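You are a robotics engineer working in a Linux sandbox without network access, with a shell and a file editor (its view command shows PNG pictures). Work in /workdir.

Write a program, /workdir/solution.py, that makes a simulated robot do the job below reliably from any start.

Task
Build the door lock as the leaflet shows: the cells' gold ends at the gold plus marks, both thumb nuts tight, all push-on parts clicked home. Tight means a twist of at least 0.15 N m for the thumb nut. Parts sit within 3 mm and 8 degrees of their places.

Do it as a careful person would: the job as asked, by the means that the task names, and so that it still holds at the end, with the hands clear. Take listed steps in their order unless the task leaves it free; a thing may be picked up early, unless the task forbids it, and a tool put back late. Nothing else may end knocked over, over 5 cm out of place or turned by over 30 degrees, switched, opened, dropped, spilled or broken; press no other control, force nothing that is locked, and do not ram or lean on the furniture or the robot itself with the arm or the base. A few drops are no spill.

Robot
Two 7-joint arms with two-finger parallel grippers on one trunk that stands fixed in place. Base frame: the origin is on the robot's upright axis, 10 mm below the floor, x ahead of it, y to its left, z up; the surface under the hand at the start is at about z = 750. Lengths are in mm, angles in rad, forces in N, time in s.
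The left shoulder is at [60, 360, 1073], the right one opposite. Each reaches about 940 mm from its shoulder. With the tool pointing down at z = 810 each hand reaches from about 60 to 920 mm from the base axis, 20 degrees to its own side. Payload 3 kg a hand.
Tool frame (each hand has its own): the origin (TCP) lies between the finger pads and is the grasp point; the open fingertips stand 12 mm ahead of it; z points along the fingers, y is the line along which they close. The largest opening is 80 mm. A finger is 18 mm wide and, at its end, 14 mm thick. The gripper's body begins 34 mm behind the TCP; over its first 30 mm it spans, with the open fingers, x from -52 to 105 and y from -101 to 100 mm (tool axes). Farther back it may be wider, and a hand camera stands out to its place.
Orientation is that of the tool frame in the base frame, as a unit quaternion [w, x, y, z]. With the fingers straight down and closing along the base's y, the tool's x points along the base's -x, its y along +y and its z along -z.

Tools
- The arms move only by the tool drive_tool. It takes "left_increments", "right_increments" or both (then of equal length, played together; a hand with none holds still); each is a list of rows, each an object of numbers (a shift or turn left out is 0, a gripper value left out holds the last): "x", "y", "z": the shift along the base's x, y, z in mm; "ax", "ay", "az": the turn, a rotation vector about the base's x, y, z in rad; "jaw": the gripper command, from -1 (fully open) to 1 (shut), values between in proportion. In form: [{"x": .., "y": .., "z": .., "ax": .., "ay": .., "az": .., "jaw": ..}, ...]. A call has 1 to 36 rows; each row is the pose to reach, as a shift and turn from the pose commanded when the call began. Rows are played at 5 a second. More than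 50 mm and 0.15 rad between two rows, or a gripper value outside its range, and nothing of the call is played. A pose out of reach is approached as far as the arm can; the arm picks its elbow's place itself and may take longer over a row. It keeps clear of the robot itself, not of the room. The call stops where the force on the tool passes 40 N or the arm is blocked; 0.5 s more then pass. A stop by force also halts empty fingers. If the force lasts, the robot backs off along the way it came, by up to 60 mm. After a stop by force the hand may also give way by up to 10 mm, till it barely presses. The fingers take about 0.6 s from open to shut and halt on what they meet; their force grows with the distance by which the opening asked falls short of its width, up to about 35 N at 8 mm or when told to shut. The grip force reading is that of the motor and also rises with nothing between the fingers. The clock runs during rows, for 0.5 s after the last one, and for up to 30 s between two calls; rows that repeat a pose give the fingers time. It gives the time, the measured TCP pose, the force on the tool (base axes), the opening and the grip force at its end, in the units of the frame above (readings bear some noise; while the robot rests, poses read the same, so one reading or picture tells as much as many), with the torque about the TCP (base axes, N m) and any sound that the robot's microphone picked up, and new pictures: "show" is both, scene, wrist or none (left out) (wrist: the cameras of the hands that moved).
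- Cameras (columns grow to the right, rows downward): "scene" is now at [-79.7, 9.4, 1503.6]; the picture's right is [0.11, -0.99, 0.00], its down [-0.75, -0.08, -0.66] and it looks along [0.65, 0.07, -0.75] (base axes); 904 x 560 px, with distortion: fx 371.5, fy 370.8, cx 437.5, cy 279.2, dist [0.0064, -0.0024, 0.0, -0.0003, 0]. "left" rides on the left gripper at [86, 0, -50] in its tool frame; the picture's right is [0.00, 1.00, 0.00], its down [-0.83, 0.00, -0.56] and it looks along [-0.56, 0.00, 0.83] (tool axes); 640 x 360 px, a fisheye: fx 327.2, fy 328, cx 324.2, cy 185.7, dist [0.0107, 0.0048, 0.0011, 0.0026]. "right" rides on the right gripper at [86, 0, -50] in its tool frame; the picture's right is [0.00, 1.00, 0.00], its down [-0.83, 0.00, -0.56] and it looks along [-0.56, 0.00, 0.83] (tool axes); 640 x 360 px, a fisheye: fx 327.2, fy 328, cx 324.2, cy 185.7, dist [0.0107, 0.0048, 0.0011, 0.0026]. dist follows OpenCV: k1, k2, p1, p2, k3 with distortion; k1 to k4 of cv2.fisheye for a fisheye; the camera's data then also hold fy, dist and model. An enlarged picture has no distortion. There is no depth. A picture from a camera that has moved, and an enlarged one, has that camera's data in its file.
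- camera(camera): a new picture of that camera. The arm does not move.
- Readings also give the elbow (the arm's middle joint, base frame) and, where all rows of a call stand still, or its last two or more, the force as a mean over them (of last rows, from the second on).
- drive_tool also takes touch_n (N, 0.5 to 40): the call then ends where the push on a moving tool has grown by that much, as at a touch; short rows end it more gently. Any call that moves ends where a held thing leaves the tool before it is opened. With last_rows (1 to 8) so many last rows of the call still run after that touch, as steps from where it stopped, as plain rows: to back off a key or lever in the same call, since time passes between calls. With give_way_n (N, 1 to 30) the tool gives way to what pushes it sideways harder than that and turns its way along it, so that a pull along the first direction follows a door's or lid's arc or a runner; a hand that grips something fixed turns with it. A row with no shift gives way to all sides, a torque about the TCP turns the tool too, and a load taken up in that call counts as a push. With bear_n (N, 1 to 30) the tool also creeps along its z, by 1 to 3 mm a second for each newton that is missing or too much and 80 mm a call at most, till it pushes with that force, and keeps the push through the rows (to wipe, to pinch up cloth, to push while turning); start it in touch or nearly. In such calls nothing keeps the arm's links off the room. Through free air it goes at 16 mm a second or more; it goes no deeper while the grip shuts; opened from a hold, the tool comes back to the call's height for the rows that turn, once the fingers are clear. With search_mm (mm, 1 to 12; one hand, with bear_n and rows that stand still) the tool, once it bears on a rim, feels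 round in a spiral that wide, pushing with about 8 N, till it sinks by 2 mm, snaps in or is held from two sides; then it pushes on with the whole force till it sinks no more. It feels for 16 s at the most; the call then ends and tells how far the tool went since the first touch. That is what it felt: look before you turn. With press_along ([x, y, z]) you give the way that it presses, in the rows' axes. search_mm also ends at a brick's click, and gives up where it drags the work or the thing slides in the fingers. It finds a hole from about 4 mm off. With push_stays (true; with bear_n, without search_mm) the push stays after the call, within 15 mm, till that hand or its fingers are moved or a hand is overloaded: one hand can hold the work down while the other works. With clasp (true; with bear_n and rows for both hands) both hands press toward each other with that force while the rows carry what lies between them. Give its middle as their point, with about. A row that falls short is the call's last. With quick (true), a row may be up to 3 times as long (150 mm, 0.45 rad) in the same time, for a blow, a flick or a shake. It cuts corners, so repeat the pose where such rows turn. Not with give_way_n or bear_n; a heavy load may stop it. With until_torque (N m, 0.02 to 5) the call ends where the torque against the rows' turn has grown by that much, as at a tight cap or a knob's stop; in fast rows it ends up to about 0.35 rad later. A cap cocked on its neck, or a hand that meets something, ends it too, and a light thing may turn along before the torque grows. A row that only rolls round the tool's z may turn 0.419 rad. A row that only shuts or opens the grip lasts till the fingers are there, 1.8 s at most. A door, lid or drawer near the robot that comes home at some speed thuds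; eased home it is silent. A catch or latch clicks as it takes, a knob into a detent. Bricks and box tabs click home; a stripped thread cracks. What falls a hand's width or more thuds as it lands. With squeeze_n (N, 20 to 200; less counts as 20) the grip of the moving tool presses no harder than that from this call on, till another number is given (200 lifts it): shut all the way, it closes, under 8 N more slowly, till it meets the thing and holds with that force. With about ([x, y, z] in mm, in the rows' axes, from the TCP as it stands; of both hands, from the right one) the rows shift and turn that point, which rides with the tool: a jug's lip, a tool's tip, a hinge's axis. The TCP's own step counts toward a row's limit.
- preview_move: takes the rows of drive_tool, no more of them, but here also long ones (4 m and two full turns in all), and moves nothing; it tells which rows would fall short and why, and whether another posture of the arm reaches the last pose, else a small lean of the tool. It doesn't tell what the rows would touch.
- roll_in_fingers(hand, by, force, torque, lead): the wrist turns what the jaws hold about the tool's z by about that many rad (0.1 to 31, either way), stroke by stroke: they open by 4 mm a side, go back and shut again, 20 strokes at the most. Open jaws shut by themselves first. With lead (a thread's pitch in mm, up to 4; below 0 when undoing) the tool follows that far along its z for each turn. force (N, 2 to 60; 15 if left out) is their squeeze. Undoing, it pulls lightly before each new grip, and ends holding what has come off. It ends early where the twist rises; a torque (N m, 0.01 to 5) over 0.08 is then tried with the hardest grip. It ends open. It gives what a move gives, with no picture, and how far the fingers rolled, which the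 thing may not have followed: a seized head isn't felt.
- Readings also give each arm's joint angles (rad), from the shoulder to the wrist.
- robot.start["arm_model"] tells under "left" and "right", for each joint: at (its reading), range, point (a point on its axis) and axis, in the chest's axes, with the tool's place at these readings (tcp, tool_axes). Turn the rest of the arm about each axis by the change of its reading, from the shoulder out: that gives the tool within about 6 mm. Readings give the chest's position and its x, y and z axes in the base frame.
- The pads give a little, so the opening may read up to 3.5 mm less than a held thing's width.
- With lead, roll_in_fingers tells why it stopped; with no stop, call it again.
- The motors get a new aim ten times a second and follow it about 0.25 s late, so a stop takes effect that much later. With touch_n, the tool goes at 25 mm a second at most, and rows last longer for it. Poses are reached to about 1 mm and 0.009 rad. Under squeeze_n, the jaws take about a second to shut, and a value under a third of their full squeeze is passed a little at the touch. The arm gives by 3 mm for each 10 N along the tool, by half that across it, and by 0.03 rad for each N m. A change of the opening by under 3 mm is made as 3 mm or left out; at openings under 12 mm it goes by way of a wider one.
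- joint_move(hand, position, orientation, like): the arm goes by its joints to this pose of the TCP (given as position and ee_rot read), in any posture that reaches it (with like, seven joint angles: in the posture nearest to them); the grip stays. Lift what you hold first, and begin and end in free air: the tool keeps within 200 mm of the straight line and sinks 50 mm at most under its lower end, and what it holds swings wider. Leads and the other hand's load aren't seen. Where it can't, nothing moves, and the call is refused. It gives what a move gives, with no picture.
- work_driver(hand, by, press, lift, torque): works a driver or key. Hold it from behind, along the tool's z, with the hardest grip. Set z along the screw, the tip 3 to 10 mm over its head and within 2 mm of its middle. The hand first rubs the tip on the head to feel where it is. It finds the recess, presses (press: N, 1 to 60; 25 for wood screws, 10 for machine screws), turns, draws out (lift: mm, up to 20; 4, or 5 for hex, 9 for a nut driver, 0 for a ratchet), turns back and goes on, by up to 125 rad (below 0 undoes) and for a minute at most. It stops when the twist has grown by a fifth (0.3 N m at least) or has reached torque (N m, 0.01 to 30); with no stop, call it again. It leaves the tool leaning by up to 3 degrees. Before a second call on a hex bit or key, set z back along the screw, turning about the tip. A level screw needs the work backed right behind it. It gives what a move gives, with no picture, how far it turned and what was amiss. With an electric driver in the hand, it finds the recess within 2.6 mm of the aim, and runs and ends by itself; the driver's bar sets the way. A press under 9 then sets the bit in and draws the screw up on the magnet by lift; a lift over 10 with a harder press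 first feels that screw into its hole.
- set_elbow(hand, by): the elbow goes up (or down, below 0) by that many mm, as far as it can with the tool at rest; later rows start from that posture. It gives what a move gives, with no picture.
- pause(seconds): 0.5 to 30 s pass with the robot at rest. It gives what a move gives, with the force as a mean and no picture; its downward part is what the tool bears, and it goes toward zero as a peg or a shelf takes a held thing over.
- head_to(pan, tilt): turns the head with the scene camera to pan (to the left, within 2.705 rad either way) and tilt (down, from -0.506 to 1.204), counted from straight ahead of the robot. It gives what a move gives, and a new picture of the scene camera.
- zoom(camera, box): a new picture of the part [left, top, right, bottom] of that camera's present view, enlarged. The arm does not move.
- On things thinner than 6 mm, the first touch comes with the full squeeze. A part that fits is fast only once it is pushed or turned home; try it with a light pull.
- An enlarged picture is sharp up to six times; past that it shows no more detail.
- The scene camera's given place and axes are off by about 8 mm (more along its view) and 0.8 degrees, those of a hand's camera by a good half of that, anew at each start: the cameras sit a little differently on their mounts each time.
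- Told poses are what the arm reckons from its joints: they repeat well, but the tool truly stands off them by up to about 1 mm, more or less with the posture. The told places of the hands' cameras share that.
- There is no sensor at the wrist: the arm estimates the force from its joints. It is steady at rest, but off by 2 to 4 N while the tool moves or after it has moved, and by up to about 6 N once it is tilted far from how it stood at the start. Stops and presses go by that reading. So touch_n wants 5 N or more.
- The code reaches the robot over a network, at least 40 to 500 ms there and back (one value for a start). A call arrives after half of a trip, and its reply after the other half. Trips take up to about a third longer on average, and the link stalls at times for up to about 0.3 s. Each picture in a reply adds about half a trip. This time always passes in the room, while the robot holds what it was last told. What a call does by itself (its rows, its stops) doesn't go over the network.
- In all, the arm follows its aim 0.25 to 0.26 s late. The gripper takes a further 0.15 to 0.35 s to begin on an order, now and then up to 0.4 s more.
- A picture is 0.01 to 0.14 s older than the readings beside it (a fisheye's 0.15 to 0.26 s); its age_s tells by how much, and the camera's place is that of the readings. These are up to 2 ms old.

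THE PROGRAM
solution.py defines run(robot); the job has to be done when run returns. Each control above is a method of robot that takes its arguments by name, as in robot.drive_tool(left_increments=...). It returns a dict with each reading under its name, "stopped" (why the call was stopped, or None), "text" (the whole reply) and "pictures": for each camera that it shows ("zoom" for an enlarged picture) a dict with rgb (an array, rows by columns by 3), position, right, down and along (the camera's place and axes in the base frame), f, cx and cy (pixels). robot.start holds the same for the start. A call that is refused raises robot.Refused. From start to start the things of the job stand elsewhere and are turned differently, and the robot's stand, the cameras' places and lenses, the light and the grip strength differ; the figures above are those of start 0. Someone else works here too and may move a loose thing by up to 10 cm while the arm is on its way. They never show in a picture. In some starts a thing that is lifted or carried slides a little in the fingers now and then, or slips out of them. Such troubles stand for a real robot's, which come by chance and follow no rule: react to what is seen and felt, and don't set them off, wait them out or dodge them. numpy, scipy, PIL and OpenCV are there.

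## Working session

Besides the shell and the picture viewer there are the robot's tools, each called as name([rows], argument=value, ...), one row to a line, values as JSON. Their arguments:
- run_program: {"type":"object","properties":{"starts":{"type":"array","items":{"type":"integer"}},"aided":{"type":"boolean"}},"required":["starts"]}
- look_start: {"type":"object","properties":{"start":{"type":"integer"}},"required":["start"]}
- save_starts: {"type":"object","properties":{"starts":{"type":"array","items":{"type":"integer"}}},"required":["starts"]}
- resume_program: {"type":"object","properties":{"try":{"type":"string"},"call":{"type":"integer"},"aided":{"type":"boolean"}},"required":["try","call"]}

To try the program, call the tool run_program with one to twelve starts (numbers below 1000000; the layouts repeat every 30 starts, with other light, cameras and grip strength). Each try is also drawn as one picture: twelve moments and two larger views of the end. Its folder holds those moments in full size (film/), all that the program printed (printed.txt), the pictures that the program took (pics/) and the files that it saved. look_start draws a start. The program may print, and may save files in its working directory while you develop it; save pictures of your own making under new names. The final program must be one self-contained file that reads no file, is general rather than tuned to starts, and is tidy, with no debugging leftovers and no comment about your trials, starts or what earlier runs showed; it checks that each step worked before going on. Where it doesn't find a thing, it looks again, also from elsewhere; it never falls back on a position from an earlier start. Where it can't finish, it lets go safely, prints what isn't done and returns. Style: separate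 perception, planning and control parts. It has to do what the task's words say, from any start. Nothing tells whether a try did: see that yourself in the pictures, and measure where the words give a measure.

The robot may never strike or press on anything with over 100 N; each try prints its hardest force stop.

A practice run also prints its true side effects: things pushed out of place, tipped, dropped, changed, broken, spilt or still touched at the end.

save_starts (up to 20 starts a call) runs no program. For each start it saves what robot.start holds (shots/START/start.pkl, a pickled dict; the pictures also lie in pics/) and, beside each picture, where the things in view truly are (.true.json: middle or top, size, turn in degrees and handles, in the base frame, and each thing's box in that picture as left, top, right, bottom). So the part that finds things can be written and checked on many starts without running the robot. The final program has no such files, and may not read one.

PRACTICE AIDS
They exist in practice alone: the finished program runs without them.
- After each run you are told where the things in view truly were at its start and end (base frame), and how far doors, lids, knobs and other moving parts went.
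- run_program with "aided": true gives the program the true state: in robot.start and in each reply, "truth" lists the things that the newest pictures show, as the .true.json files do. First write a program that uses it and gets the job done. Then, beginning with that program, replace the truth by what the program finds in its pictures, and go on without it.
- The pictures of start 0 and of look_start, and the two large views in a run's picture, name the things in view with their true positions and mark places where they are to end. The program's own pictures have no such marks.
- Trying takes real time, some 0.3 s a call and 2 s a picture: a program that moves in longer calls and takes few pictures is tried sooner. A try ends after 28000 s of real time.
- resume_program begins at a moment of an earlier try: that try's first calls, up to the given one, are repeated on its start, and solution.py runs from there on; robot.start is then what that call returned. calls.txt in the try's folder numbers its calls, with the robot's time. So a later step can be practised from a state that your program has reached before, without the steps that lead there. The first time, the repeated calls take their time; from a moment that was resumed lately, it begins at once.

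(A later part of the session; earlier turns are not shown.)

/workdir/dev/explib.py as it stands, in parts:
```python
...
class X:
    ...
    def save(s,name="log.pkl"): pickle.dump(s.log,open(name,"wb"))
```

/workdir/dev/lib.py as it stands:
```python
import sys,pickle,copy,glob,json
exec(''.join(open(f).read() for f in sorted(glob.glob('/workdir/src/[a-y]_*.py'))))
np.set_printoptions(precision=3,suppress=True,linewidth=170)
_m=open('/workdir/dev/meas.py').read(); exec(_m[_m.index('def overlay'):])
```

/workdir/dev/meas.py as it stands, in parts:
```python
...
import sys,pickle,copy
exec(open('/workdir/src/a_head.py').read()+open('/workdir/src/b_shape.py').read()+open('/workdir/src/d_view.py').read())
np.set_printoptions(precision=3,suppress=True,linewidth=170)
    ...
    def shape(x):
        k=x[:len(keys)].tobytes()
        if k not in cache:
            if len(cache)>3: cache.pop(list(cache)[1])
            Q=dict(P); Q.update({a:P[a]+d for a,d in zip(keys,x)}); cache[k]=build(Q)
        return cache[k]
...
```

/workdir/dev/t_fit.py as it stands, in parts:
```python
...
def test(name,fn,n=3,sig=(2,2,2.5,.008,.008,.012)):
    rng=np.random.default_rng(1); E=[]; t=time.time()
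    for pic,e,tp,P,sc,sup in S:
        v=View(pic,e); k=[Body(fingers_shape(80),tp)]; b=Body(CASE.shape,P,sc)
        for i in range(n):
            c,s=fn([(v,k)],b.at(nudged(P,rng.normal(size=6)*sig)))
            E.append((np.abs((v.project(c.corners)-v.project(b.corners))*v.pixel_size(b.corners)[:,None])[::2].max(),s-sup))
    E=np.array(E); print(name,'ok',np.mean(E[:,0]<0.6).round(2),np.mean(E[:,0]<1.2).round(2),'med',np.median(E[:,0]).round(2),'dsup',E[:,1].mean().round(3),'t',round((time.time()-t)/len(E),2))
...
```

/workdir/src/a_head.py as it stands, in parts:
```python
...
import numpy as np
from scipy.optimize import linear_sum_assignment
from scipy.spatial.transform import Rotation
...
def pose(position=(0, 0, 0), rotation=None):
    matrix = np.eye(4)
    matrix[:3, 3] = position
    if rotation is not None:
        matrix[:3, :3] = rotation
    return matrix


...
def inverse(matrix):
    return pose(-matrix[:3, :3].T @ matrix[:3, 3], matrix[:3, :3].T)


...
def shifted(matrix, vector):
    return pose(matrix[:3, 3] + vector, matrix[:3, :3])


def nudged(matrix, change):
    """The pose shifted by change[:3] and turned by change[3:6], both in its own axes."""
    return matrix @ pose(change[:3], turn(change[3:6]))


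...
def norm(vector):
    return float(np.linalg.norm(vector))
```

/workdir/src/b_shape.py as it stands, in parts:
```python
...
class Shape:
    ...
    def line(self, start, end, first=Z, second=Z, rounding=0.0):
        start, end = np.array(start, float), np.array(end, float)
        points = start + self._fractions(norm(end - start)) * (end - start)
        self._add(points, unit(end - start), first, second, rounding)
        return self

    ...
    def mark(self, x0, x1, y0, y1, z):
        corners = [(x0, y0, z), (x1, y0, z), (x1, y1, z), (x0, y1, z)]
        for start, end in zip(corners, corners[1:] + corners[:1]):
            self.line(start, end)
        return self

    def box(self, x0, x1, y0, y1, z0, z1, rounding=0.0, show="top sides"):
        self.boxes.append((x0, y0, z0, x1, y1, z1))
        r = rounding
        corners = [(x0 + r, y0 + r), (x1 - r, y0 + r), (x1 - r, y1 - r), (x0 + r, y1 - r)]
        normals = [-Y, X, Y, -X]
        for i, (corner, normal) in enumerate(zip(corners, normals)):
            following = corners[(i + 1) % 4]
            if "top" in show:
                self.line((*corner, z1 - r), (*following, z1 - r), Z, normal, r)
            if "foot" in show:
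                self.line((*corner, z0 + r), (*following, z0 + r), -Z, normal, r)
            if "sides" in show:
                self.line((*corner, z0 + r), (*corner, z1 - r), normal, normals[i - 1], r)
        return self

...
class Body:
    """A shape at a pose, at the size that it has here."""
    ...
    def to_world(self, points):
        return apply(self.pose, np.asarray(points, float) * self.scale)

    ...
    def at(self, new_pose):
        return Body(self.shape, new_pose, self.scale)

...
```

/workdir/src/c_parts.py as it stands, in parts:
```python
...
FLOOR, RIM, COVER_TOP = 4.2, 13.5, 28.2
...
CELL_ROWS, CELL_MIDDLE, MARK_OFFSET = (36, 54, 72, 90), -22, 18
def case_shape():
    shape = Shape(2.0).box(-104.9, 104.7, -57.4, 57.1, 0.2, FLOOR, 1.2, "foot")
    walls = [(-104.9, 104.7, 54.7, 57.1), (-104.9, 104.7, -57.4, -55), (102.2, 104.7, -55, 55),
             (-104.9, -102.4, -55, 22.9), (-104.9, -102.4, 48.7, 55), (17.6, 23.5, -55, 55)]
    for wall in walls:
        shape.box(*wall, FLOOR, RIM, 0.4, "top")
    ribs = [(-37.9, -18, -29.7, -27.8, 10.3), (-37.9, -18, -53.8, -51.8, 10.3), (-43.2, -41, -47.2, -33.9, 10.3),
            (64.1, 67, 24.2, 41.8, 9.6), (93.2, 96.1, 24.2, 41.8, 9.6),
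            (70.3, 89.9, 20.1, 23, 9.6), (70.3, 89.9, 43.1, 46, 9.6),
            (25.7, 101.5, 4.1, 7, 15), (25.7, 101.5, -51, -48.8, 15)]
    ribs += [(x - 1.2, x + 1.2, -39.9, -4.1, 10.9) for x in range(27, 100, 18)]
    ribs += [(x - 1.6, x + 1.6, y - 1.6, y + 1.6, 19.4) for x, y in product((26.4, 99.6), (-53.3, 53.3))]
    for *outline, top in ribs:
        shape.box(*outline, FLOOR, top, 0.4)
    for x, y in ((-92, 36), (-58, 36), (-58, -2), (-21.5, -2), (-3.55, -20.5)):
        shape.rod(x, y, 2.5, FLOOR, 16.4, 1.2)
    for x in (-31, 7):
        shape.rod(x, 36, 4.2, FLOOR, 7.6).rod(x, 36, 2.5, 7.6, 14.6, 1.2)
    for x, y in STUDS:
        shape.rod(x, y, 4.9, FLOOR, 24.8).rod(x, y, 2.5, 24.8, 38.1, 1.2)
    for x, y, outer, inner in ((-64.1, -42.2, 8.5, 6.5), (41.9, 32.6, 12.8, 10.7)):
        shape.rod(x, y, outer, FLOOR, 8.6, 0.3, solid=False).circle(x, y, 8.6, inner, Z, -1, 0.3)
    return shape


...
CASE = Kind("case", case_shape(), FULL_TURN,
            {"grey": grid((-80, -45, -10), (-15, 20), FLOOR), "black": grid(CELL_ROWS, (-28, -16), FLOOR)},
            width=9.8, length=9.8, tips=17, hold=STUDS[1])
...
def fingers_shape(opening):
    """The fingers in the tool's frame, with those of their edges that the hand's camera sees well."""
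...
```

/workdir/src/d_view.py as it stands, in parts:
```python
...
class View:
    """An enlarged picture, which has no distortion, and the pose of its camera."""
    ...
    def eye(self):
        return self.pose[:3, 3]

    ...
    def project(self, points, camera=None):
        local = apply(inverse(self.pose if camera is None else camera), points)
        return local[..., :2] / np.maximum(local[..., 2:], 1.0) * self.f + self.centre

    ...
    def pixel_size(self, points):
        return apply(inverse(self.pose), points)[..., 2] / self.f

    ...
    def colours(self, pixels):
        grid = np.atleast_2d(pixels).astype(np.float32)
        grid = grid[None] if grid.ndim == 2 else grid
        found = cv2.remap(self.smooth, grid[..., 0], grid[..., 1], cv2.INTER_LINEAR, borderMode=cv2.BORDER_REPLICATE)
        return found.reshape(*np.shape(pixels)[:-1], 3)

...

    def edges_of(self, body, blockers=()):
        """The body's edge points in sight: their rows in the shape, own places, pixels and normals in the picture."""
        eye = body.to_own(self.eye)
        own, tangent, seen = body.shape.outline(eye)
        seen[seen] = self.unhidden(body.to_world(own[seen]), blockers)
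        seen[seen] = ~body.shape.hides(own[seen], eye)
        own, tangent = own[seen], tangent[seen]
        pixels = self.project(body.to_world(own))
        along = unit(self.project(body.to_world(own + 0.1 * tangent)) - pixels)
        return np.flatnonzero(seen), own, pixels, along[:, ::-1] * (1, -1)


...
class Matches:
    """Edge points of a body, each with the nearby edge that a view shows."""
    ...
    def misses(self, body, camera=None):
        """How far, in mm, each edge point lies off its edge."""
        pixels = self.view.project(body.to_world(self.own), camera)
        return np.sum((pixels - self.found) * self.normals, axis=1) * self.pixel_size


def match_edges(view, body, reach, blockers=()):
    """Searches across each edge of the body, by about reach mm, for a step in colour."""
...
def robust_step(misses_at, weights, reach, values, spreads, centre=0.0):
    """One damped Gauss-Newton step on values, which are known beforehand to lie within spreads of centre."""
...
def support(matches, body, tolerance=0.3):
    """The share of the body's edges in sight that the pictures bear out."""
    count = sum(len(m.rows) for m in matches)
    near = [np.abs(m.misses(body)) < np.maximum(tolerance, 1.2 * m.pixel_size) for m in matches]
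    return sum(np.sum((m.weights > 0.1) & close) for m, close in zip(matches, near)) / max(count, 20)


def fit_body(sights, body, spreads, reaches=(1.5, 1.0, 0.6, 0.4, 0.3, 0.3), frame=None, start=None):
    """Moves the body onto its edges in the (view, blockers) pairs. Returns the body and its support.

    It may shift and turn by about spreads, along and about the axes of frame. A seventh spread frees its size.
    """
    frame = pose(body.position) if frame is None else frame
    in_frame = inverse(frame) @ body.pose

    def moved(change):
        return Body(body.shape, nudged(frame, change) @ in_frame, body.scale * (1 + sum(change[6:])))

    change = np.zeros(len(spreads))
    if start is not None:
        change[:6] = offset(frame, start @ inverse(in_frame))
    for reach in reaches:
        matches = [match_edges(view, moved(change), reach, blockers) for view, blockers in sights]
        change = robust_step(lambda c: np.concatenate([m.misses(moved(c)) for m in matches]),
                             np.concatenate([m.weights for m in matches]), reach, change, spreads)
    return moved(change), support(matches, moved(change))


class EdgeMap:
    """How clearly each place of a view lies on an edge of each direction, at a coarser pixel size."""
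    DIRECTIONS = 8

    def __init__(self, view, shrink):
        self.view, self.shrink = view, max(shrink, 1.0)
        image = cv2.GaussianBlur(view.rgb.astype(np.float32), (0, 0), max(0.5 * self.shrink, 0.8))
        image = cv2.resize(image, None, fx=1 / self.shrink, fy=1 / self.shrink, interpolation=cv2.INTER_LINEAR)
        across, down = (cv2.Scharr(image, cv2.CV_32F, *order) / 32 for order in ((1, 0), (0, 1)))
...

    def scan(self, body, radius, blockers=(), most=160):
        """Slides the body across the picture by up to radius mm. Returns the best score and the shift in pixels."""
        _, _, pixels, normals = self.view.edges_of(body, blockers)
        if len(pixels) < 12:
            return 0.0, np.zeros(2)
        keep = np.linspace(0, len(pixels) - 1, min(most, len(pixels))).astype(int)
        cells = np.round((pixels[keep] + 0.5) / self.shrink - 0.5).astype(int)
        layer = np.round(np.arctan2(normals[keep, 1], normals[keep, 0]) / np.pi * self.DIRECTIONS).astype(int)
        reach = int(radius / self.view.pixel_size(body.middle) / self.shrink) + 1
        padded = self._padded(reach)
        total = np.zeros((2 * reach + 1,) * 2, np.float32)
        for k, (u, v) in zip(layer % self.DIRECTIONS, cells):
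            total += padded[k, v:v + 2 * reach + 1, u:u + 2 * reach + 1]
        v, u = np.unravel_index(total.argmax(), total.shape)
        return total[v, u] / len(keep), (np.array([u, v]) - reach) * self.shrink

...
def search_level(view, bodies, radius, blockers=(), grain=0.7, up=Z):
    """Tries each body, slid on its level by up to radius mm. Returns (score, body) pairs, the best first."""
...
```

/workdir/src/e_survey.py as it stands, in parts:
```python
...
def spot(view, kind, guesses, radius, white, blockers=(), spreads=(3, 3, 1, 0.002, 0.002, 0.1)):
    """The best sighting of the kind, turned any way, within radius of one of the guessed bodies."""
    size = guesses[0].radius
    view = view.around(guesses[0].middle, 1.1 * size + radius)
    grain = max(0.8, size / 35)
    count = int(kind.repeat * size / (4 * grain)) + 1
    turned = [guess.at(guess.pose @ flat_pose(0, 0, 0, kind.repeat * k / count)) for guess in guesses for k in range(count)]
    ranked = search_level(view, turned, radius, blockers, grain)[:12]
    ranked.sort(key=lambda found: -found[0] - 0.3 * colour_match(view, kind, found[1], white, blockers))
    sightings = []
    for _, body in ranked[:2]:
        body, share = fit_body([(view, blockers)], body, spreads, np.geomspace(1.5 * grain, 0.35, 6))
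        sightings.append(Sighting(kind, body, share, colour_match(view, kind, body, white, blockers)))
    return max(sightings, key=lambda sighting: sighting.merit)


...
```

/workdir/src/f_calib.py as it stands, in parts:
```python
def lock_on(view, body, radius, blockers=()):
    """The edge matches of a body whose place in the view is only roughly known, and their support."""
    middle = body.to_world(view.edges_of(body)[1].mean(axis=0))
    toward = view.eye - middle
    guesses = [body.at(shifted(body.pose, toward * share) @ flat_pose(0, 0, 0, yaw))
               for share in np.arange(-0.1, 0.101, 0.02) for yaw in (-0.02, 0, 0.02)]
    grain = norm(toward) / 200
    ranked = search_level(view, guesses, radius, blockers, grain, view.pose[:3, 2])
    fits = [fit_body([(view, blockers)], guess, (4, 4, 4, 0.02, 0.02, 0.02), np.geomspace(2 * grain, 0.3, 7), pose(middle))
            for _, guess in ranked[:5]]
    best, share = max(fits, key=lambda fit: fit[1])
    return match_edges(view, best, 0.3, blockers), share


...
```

```bash
cd /workdir && python - <<'E'
s=open('/workdir/src/d_view.py').read()
i=s.index('def fit_body('); j=s.index('class EdgeMap')
new='''def edge_profiles(matches, steps):
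    """How clearly an edge runs along each edge point at each step, in mm, across it."""
    across, along = matches.normals[:, None], matches.normals[:, None, ::-1] * (1, -1)
    track = matches.found[:, None] + (steps / matches.pixel_size[:, None])[..., None] * across
    rise, stray = (np.sum((matches.view.colours(track + way) - matches.view.colours(track - way)) ** 2, axis=2) / 4
                   for way in (across, along))
    whole = rise + stray + 1e-6
    level = 2.0 + 0.5 * gaussian_filter1d(np.sqrt(whole), 3, axis=1)
    return (rise / whole) ** 3 * whole / (whole + level ** 2)


def best_basin(sights, moved, change, spreads, scatter):
    """Climbs the edge profiles from many changes scattered round this one, and returns the best that it comes to."""
    body, matches = moved(change), []
    for view, blockers in sights:
        rows, own, pixels, normals = view.edges_of(body, blockers, most=500 // len(sights))
        if len(rows):
            matches.append(Matches(view, rows, own, normals, pixels, np.ones(len(rows)), view.pixel_size(body.to_world(own))))
    if not matches:
        return change
    slopes = np.array([np.concatenate([m.misses(moved(change + 1e-3 * step)) for m in matches]) / 1e-3
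                       for step in np.diag(spreads)]).T
    doubt = max(scatter * norm(slopes) / np.sqrt(len(slopes)), 1.2)
    steps = np.linspace(-3.5, 3.5, 81) * doubt
    pitch, apart = steps[1] - steps[0], steps[:, None] - steps
    profiles = np.vstack([edge_profiles(m, steps) for m in matches])
    trials = scatter * np.random.default_rng(0).normal(size=(300, len(spreads))) * np.linspace(0, 1.5, 300)[:, None]

    def read(table):
        return table[np.arange(len(table)), np.clip(np.round(trials @ slopes.T / pitch).astype(int) + 40, 0, 80)]

    for blur in np.geomspace(0.8 * doubt, max(0.25, 1.3 * pitch), 12):
        kernel = np.exp(-0.5 * (apart / blur) ** 2) * pitch / (2.5 * blur)
        strength = profiles @ kernel
        pull = profiles @ (kernel * apart) / (strength + 0.05)
        trust = 50 / (len(slopes) * blur ** 2)
        normal = 0.6 * trust * slopes.T @ slopes + np.eye(len(spreads))
        trials += np.linalg.solve(normal, (trust * read(pull) @ slopes - trials - change / spreads).T).T
    merit = 150 * read(strength).mean(axis=1) - 0.5 * np.sum((trials + change / spreads) ** 2, axis=1)
    return change + trials[merit.argmax()] * spreads


def fit_body(sights, body, spreads, frame=None):
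    """Moves the body onto its edges in the (view, blockers) pairs. Returns the body and its support.

    It may shift and turn by about spreads, along and about the axes of frame. A seventh spread frees its size.
    """
    frame = pose(body.position) if frame is None else frame
    in_frame = inverse(frame) @ body.pose

    def moved(change):
        return Body(body.shape, nudged(frame, change) @ in_frame, body.scale * (1 + sum(change[6:])))

    spreads, change = np.array(spreads, float), np.zeros(len(spreads))
    for scatter in (1.0, 0.4):
        change = best_basin(sights, moved, change, spreads, scatter)
    for reach in (0.6, 0.4, 0.3, 0.3):
        matches = [match_edges(view, moved(change), reach, blockers) for view, blockers in sights]
        change = robust_step(lambda c: np.concatenate([m.misses(moved(c)) for m in matches]),
                             np.concatenate([m.weights for m in matches]), reach, change, spreads)
    return moved(change), support(matches, moved(change))


'''
s=s[:i]+new+s[j:]
s=s.replace('''    def edges_of(self, body, blockers=()):''','''    def edges_of(self, body, blockers=(), most=2000):''')
s=s.replace('''        own, tangent = own[seen], tangent[seen]
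''','''        rows = np.flatnonzero(seen)
        rows = rows[np.linspace(0, len(rows) - 1, min(most, len(rows))).round().astype(int)]
        own, tangent = own[rows], tangent[rows]
''').replace("return np.flatnonzero(seen), own, pixels","return rows, own, pixels")
s=s.replace('''    def scan(self, body, radius, blockers=(), most=160):''','''    def scan(self, body, radius, blockers=()):''').replace("self.view.edges_of(body, blockers)\n        if len(pixels) < 12","self.view.edges_of(body, blockers, most=160)\n        if len(pixels) < 12")
s=s.replace('''        keep = np.linspace(0, len(pixels) - 1, min(most, len(pixels))).astype(int)
''','').replace("pixels[keep]","pixels").replace("normals[keep, 1], normals[keep, 0]","normals[:, 1], normals[:, 0]")
open('/workdir/src/d_view.py','w').write(s)
s=open('/workdir/src/a_head.py').read().replace("from scipy.optimize import linear_sum_assignment","from scipy.ndimage import gaussian_filter1d"); open('/workdir/src/a_head.py','w').write(s)
s=open('/workdir/src/e_survey.py').read().replace(", spreads, np.geomspace(1.5 * grain, 0.35, 6))",", spreads)"); open('/workdir/src/e_survey.py','w').write(s)
s=open('/workdir/src/f_calib.py').read()
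i=s.index('    guesses ='); j=s.index('    return match_edges')
s=s[:i]+'''    guesses = [body.at(shifted(body.pose, toward * share)) for share in np.arange(-0.1, 0.101, 0.02)]
    grain = norm(toward) / 120
    frame = pose(middle, view.pose[:3, :3])
    fits = [fit_body([(view, blockers)], guess, (grain, grain, 3 * grain, 0.01, 0.01, 0.012), frame)
            for _, guess in search_level(view, guesses, radius, blockers, grain, frame[:3, 2])[:3]]
    best, share = max(fits, key=lambda fit: fit[1])
'''+s[j:]
open('/workdir/src/f_calib.py','w').write(s)
s=open('/workdir/src/b_shape.py').read()
s=s.replace('''            if "sides" in show:
                self.line((*corner, z0 + r)''','''            if "seam" in show:
                self.line((*corner, z0) + r * normal, (*following, z0) + r * normal, normal, normal)
            if "sides" in show:
                self.line((*corner, z0 + r)''')
open('/workdir/src/b_shape.py','w').write(s)
E
cat > /tmp/t2.py <<'E'
__name__='x'
exec(open('/workdir/dev/t_fit.py').read())
test('new',lambda s,b:fit_body(s,b,(2,2,2.5,.008,.008,.012)),n=2)
V=[View(p,e) for p,e,*_ in S]; K=[[Body(fingers_shape(80),s[2])] for s in S]
B=[fit_body([(v,k)],Body(CASE.shape,s[3],s[4]),(2,2,2.5,.008,.008,.012)) for v,k,s in zip(V,K,S)]; print(np.round([b[1] for b in B],2)); B=[b[0] for b in B]
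# mean orthophoto of the holder floor
xs,ys=np.meshgrid(np.arange(20,106,.1),np.arange(-58,12,.1)); acc=0; n=0
for v,b in zip(V,B):
    P=np.dstack([xs,ys,0*xs+FLOOR]); acc=acc+v.colours(v.project(b.to_world(P)))
im=(np.clip(acc/len(V)*1.6,0,255)).astype(np.uint8)
for x in range(20,106,5): im[:8 if x%10 else 16,(x-20)*10]=(0,255,0)
for y in range(-55,12,5): im[(y+58)*10,:8 if y%10 else 16]=(0,255,0)
save([im],1)
g=(acc[...,0]-acc[...,2])/len(V); w=acc[...,2]/len(V)
def edges(p,o): 
    t=(p.max()+np.percentile(p,10))/2; return (np.flatnonzero(np.diff(p>t))*.1+o+.05).round(1)
print(edges(g[490:500].mean(0),20),edges(g[220:230].mean(0),20),edges(g[:,560:570].mean(1),-58),edges(g[:,380:390].mean(1),-58))
print(edges(w[100:600,510:530].mean(1),-48),edges(w[100:600,330:350].mean(1),-48),edges(w[175:185,100:780].mean(0),30))
E
OMP_NUM_THREADS=1 python /tmp/t2.py
```

```text
new ok 0.89 0.96 med 0.06 dsup -0.003 t 0.09
[0.81 0.76 0.81 0.86 0.79 0.85 0.87 0.83 0.79 0.82 0.77 0.83 0.79 0.82 0.76 0.85 0.8  0.77 0.84 0.83 0.77 0.83 0.83 0.86 0.8  0.84 0.86 0.81 0.71 0.8  0.77 0.72 0.71
 0.74 0.71 0.77 0.71 0.7  0.69 0.74 0.81 0.8  0.74 0.7  0.79 0.77 0.76 0.75 0.72 0.71 0.8  0.71 0.84 0.81 0.79 0.87]
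[32.2 42.2 68.8 78.4] [50.3 60.2 87.2 96.4] [-9.7  1.5] [-45.4 -34.4]
[-41.4 -38.8] [-5.2 -2.8] [32.  40.4 67.9 76.6]
```

View /tmp/a.png

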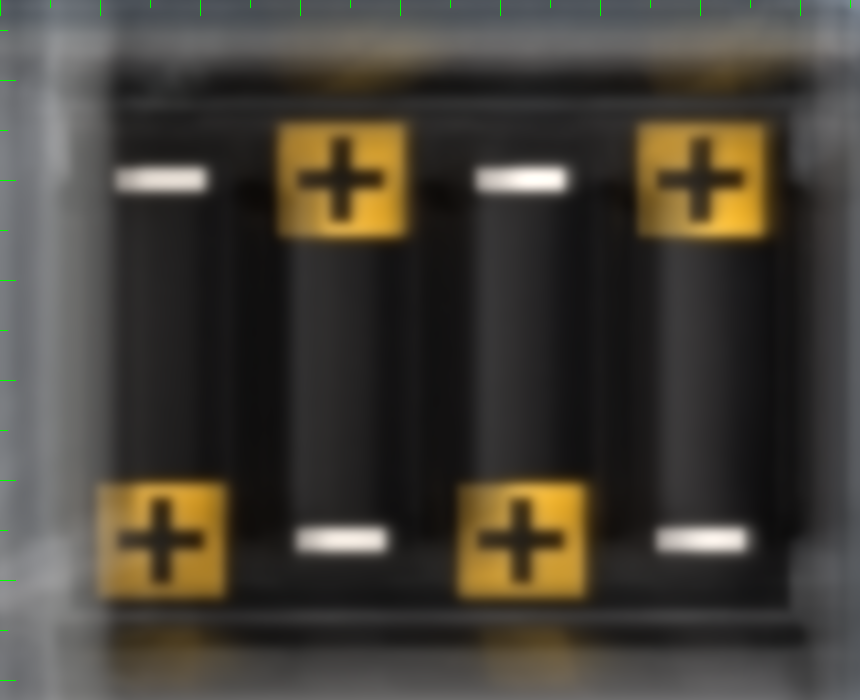

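```bash
cd /workdir && python - <<'E'
s=open('/workdir/src/c_parts.py').read()
s=s.replace('''shape.box(*wall, FLOOR, RIM, 0.4, "top")''','''shape.box(*wall, FLOOR, RIM, 0.4, "top")
    shape.mark(-102.4, 17.6, -55, 54.7, FLOOR)
    for k, x in enumerate(CELL_ROWS):
        plus, minus = CELL_MIDDLE + MARK_OFFSET * (-1) ** k, CELL_MIDDLE - MARK_OFFSET * (-1) ** k
        shape.mark(x - 6.5, x + 6.5, plus - 5.8, plus + 5.8, FLOOR).mark(x - 4.6, x + 4.6, minus - 1.25, minus + 1.25, FLOOR)''')
s=s.replace("shape.box(*outline, FLOOR, top, 0.4)",'shape.box(*outline, FLOOR, top, 0.4, "top sides seam")')
open('/workdir/src/c_parts.py','w').write(s)
E
cat > /tmp/t2.py <<'E'
__name__='x'
exec(open('/workdir/dev/t_fit.py').read())
V=[View(p,e) for p,e,*_ in S]; K=[[Body(fingers_shape(80),s[2])] for s in S]
B=[fit_body([(v,k)],Body(CASE.shape,s[3],s[4]),(2,2,2.5,.008,.008,.012)) for v,k,s in zip(V,K,S)]; print(np.round([b[1] for b in B],2))
S=[(*s[:3],b.pose,s[4],u) for s,(b,u) in zip(S,B)]; B=[b[0] for b in B]
test('new',lambda s,b:fit_body(s,b,(2,2,2.5,.008,.008,.012)),n=3)
M=[match_edges(v,b,.5,k) for v,b,k in zip(V,B,K)]
rows=np.concatenate([m.rows for m in M]); own=np.vstack([m.own for m in M]); w=np.concatenate([m.weights for m in M]); r=np.concatenate([m.misses(b) for m,b in zip(M,B)])
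J=np.array([np.concatenate([m.misses(b.at(nudged(b.pose,np.r_[d*.01,0,0,0]))) for m,b in zip(M,B)])-r for d in np.eye(3)]).T*100
def rep(name,sel):
    x=np.zeros(3)
    for _ in range(5):
        ww=w[sel]/(1+((r[sel]+J[sel]@x)/.4)**2)**2; x=-np.linalg.solve(J[sel].T@(J[sel]*ww[:,None])+np.eye(3)*3,J[sel].T@(ww*r[sel]))
    print(name,x.round(2),'sup',np.mean((w[sel]>.1)&(np.abs(r[sel])<.45)).round(2),sel.sum())
for n,(x,y,R,z0,z1) in dict(b1=(-92,36,3,0,50),b2=(-58,36,3,0,50),black=(-58,-2,3,0,50),white=(-21.5,-2,3,0,50),yel=(-3.55,-20.5,3,0,50),p1=(-31,36,5,0,50),p2=(7,36,5,0,50),post1=(-90,-43,5.5,0,25),post2=(6,8,5.5,0,25),stud1=(-90,-43,3,25,50),stud2=(6,8,3,25,50),sens=(-64.1,-42.2,9,0,50),buz=(41.9,32.6,13.5,0,50),rel=(80.1,33,19,0,50),mot=(-30,-38,15,0,11),hold=(63,-22,42,0,4.3),ribs=(63,-22,42,5,11)).items():
    rep(n,(np.hypot(own[:,0]-x,own[:,1]-y)<R)&(own[:,2]>z0)&(own[:,2]<z1))
rep('foot',own[:,2]<2); rep('seam',(abs(own[:,2]-4.2)<.05)&(own[:,0]<18))
for n,s in dict(xp=own[:,0]>102,xm=own[:,0]<-102,yp=own[:,1]>54.6,ym=own[:,1]<-54.9,mid=abs(own[:,0]-20.5)<3.2).items(): rep(n,s&(abs(own[:,2]-13.3)<.5))
E
OMP_NUM_THREADS=1 python /tmp/t2.py; OMP_NUM_THREADS=1 python dev/t_cal.py runs/023_start? | cut -c1-170
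```

```text
[0.78 0.71 0.76 0.82 0.79 0.84 0.83 0.8  0.78 0.81 0.76 0.82 0.73 0.75 0.77 0.84 0.79 0.76 0.83 0.8  0.75 0.81 0.81 0.83 0.83 0.85 0.84 0.78 0.7  0.75 0.73 0.73 0.68
 0.72 0.71 0.76 0.69 0.69 0.73 0.74 0.8  0.77 0.73 0.72 0.76 0.75 0.73 0.76 0.72 0.69 0.76 0.69 0.79 0.76 0.76 0.82]
new ok 0.96 0.99 med 0.04 dsup -0.003 t 0.1
b1 [-0.06 -0.08  0.58] sup 0.72 930
b2 [-0.07 -0.05  0.56] sup 0.72 932
black [-0.04 -0.05 -0.2 ] sup 0.76 934
white [-0.03 -0.02  0.24] sup 0.76 930
yel [ 0.01 -0.05  0.29] sup 0.72 928
p1 [-0.08 -0.07  0.1 ] sup 0.72 1446
p2 [-0.05 -0.05  0.12] sup 0.73 1413
post1 [-0.02 -0.04  0.17] sup 0.85 1585
post2 [-0.08 -0.04 -0.12] sup 0.85 1591
stud1 [0.   0.02 0.17] sup 0.75 922
stud2 [-0.01  0.01  0.35] sup 0.7 939
sens [0.01 0.07 0.41] sup 0.71 2463
buz [0.15 0.16 0.02] sup 0.72 3622
rel [-0.08 -0.04  0.31] sup 0.78 7687
mot [ 0.01  0.11 -0.2 ] sup 0.75 3691
hold [ 0.02 -0.03  0.2 ] sup 0.66 13091
ribs [ 0.02 -0.04 -0.23] sup 0.77 11351
foot [0.12 0.16 0.66] sup 0.59 4260
seam [0.1  0.05 0.01] sup 0.65 7741
xp [ 0.07 -0.02 -0.04] sup 0.9 4917
xm [-0.02  0.   -0.  ] sup 0.89 4270
yp [ 0.01  0.07 -0.08] sup 0.86 9525
ym [0.04 0.01 0.05] sup 0.85 9377
mid [ 0.   -0.05  0.22] sup 0.89 5523
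runs/023_start0 [573.0, 105.0, 768.0] [749.0, 787.0] -66.0 0.938Traceback (most recent call last):
  File "/workdir/dev/t_cal.py", line 15, in <module>
    e,c=fit_mount(fv,fb,cs,case); out[h]=(e,c.pose,c.scale)
        ~~~~~~~~~^^^^^^^^^^^^^^^
  File "<string>", line 935, in fit_mount
  File "<string>", line 924, in lock_on
  File "<string>", line 740, in search_level
  File "<string>", line 726, in scan
NameError: name 'keep' is not defined
```

```bash
cd /workdir && ls && wc -l src/*.py dev/*.py
```

```text
dev
pics
runs
shots
solution.py
src
start0
   108 src/a_head.py
   200 src/b_shape.py
   184 src/c_parts.py
   254 src/d_view.py
   169 src/e_survey.py
    45 src/f_calib.py
    56 src/h_reach.py
    93 src/m_control.py
    34 dev/c1.py
    46 dev/cal0.py
    15 dev/e1.py
    12 dev/e10.py
    13 dev/e11.py
    30 dev/e12.py
    20 dev/e13.py
    20 dev/e14.py
    23 dev/e15.py
    25 dev/e16.py
    28 dev/e17.py
    10 dev/e2.py
     9 dev/e3.py
    22 dev/e4.py
    37 dev/e5.py
    24 dev/e6.py
     8 dev/e7.py
    38 dev/e8.py
    33 dev/e9.py
    45 dev/explib.py
     4 dev/lib.py
    54 dev/m_case.py
    27 dev/m_case2.py
    18 dev/m_fing.py
    93 dev/m_parts.py
    49 dev/meas.py
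    13 dev/mont.py
    23 dev/ortho.py
    19 dev/t_cal.py
    31 dev/t_fit.py
    22 dev/t_survey.py
   150 dev/x1.py
  2104 total
```

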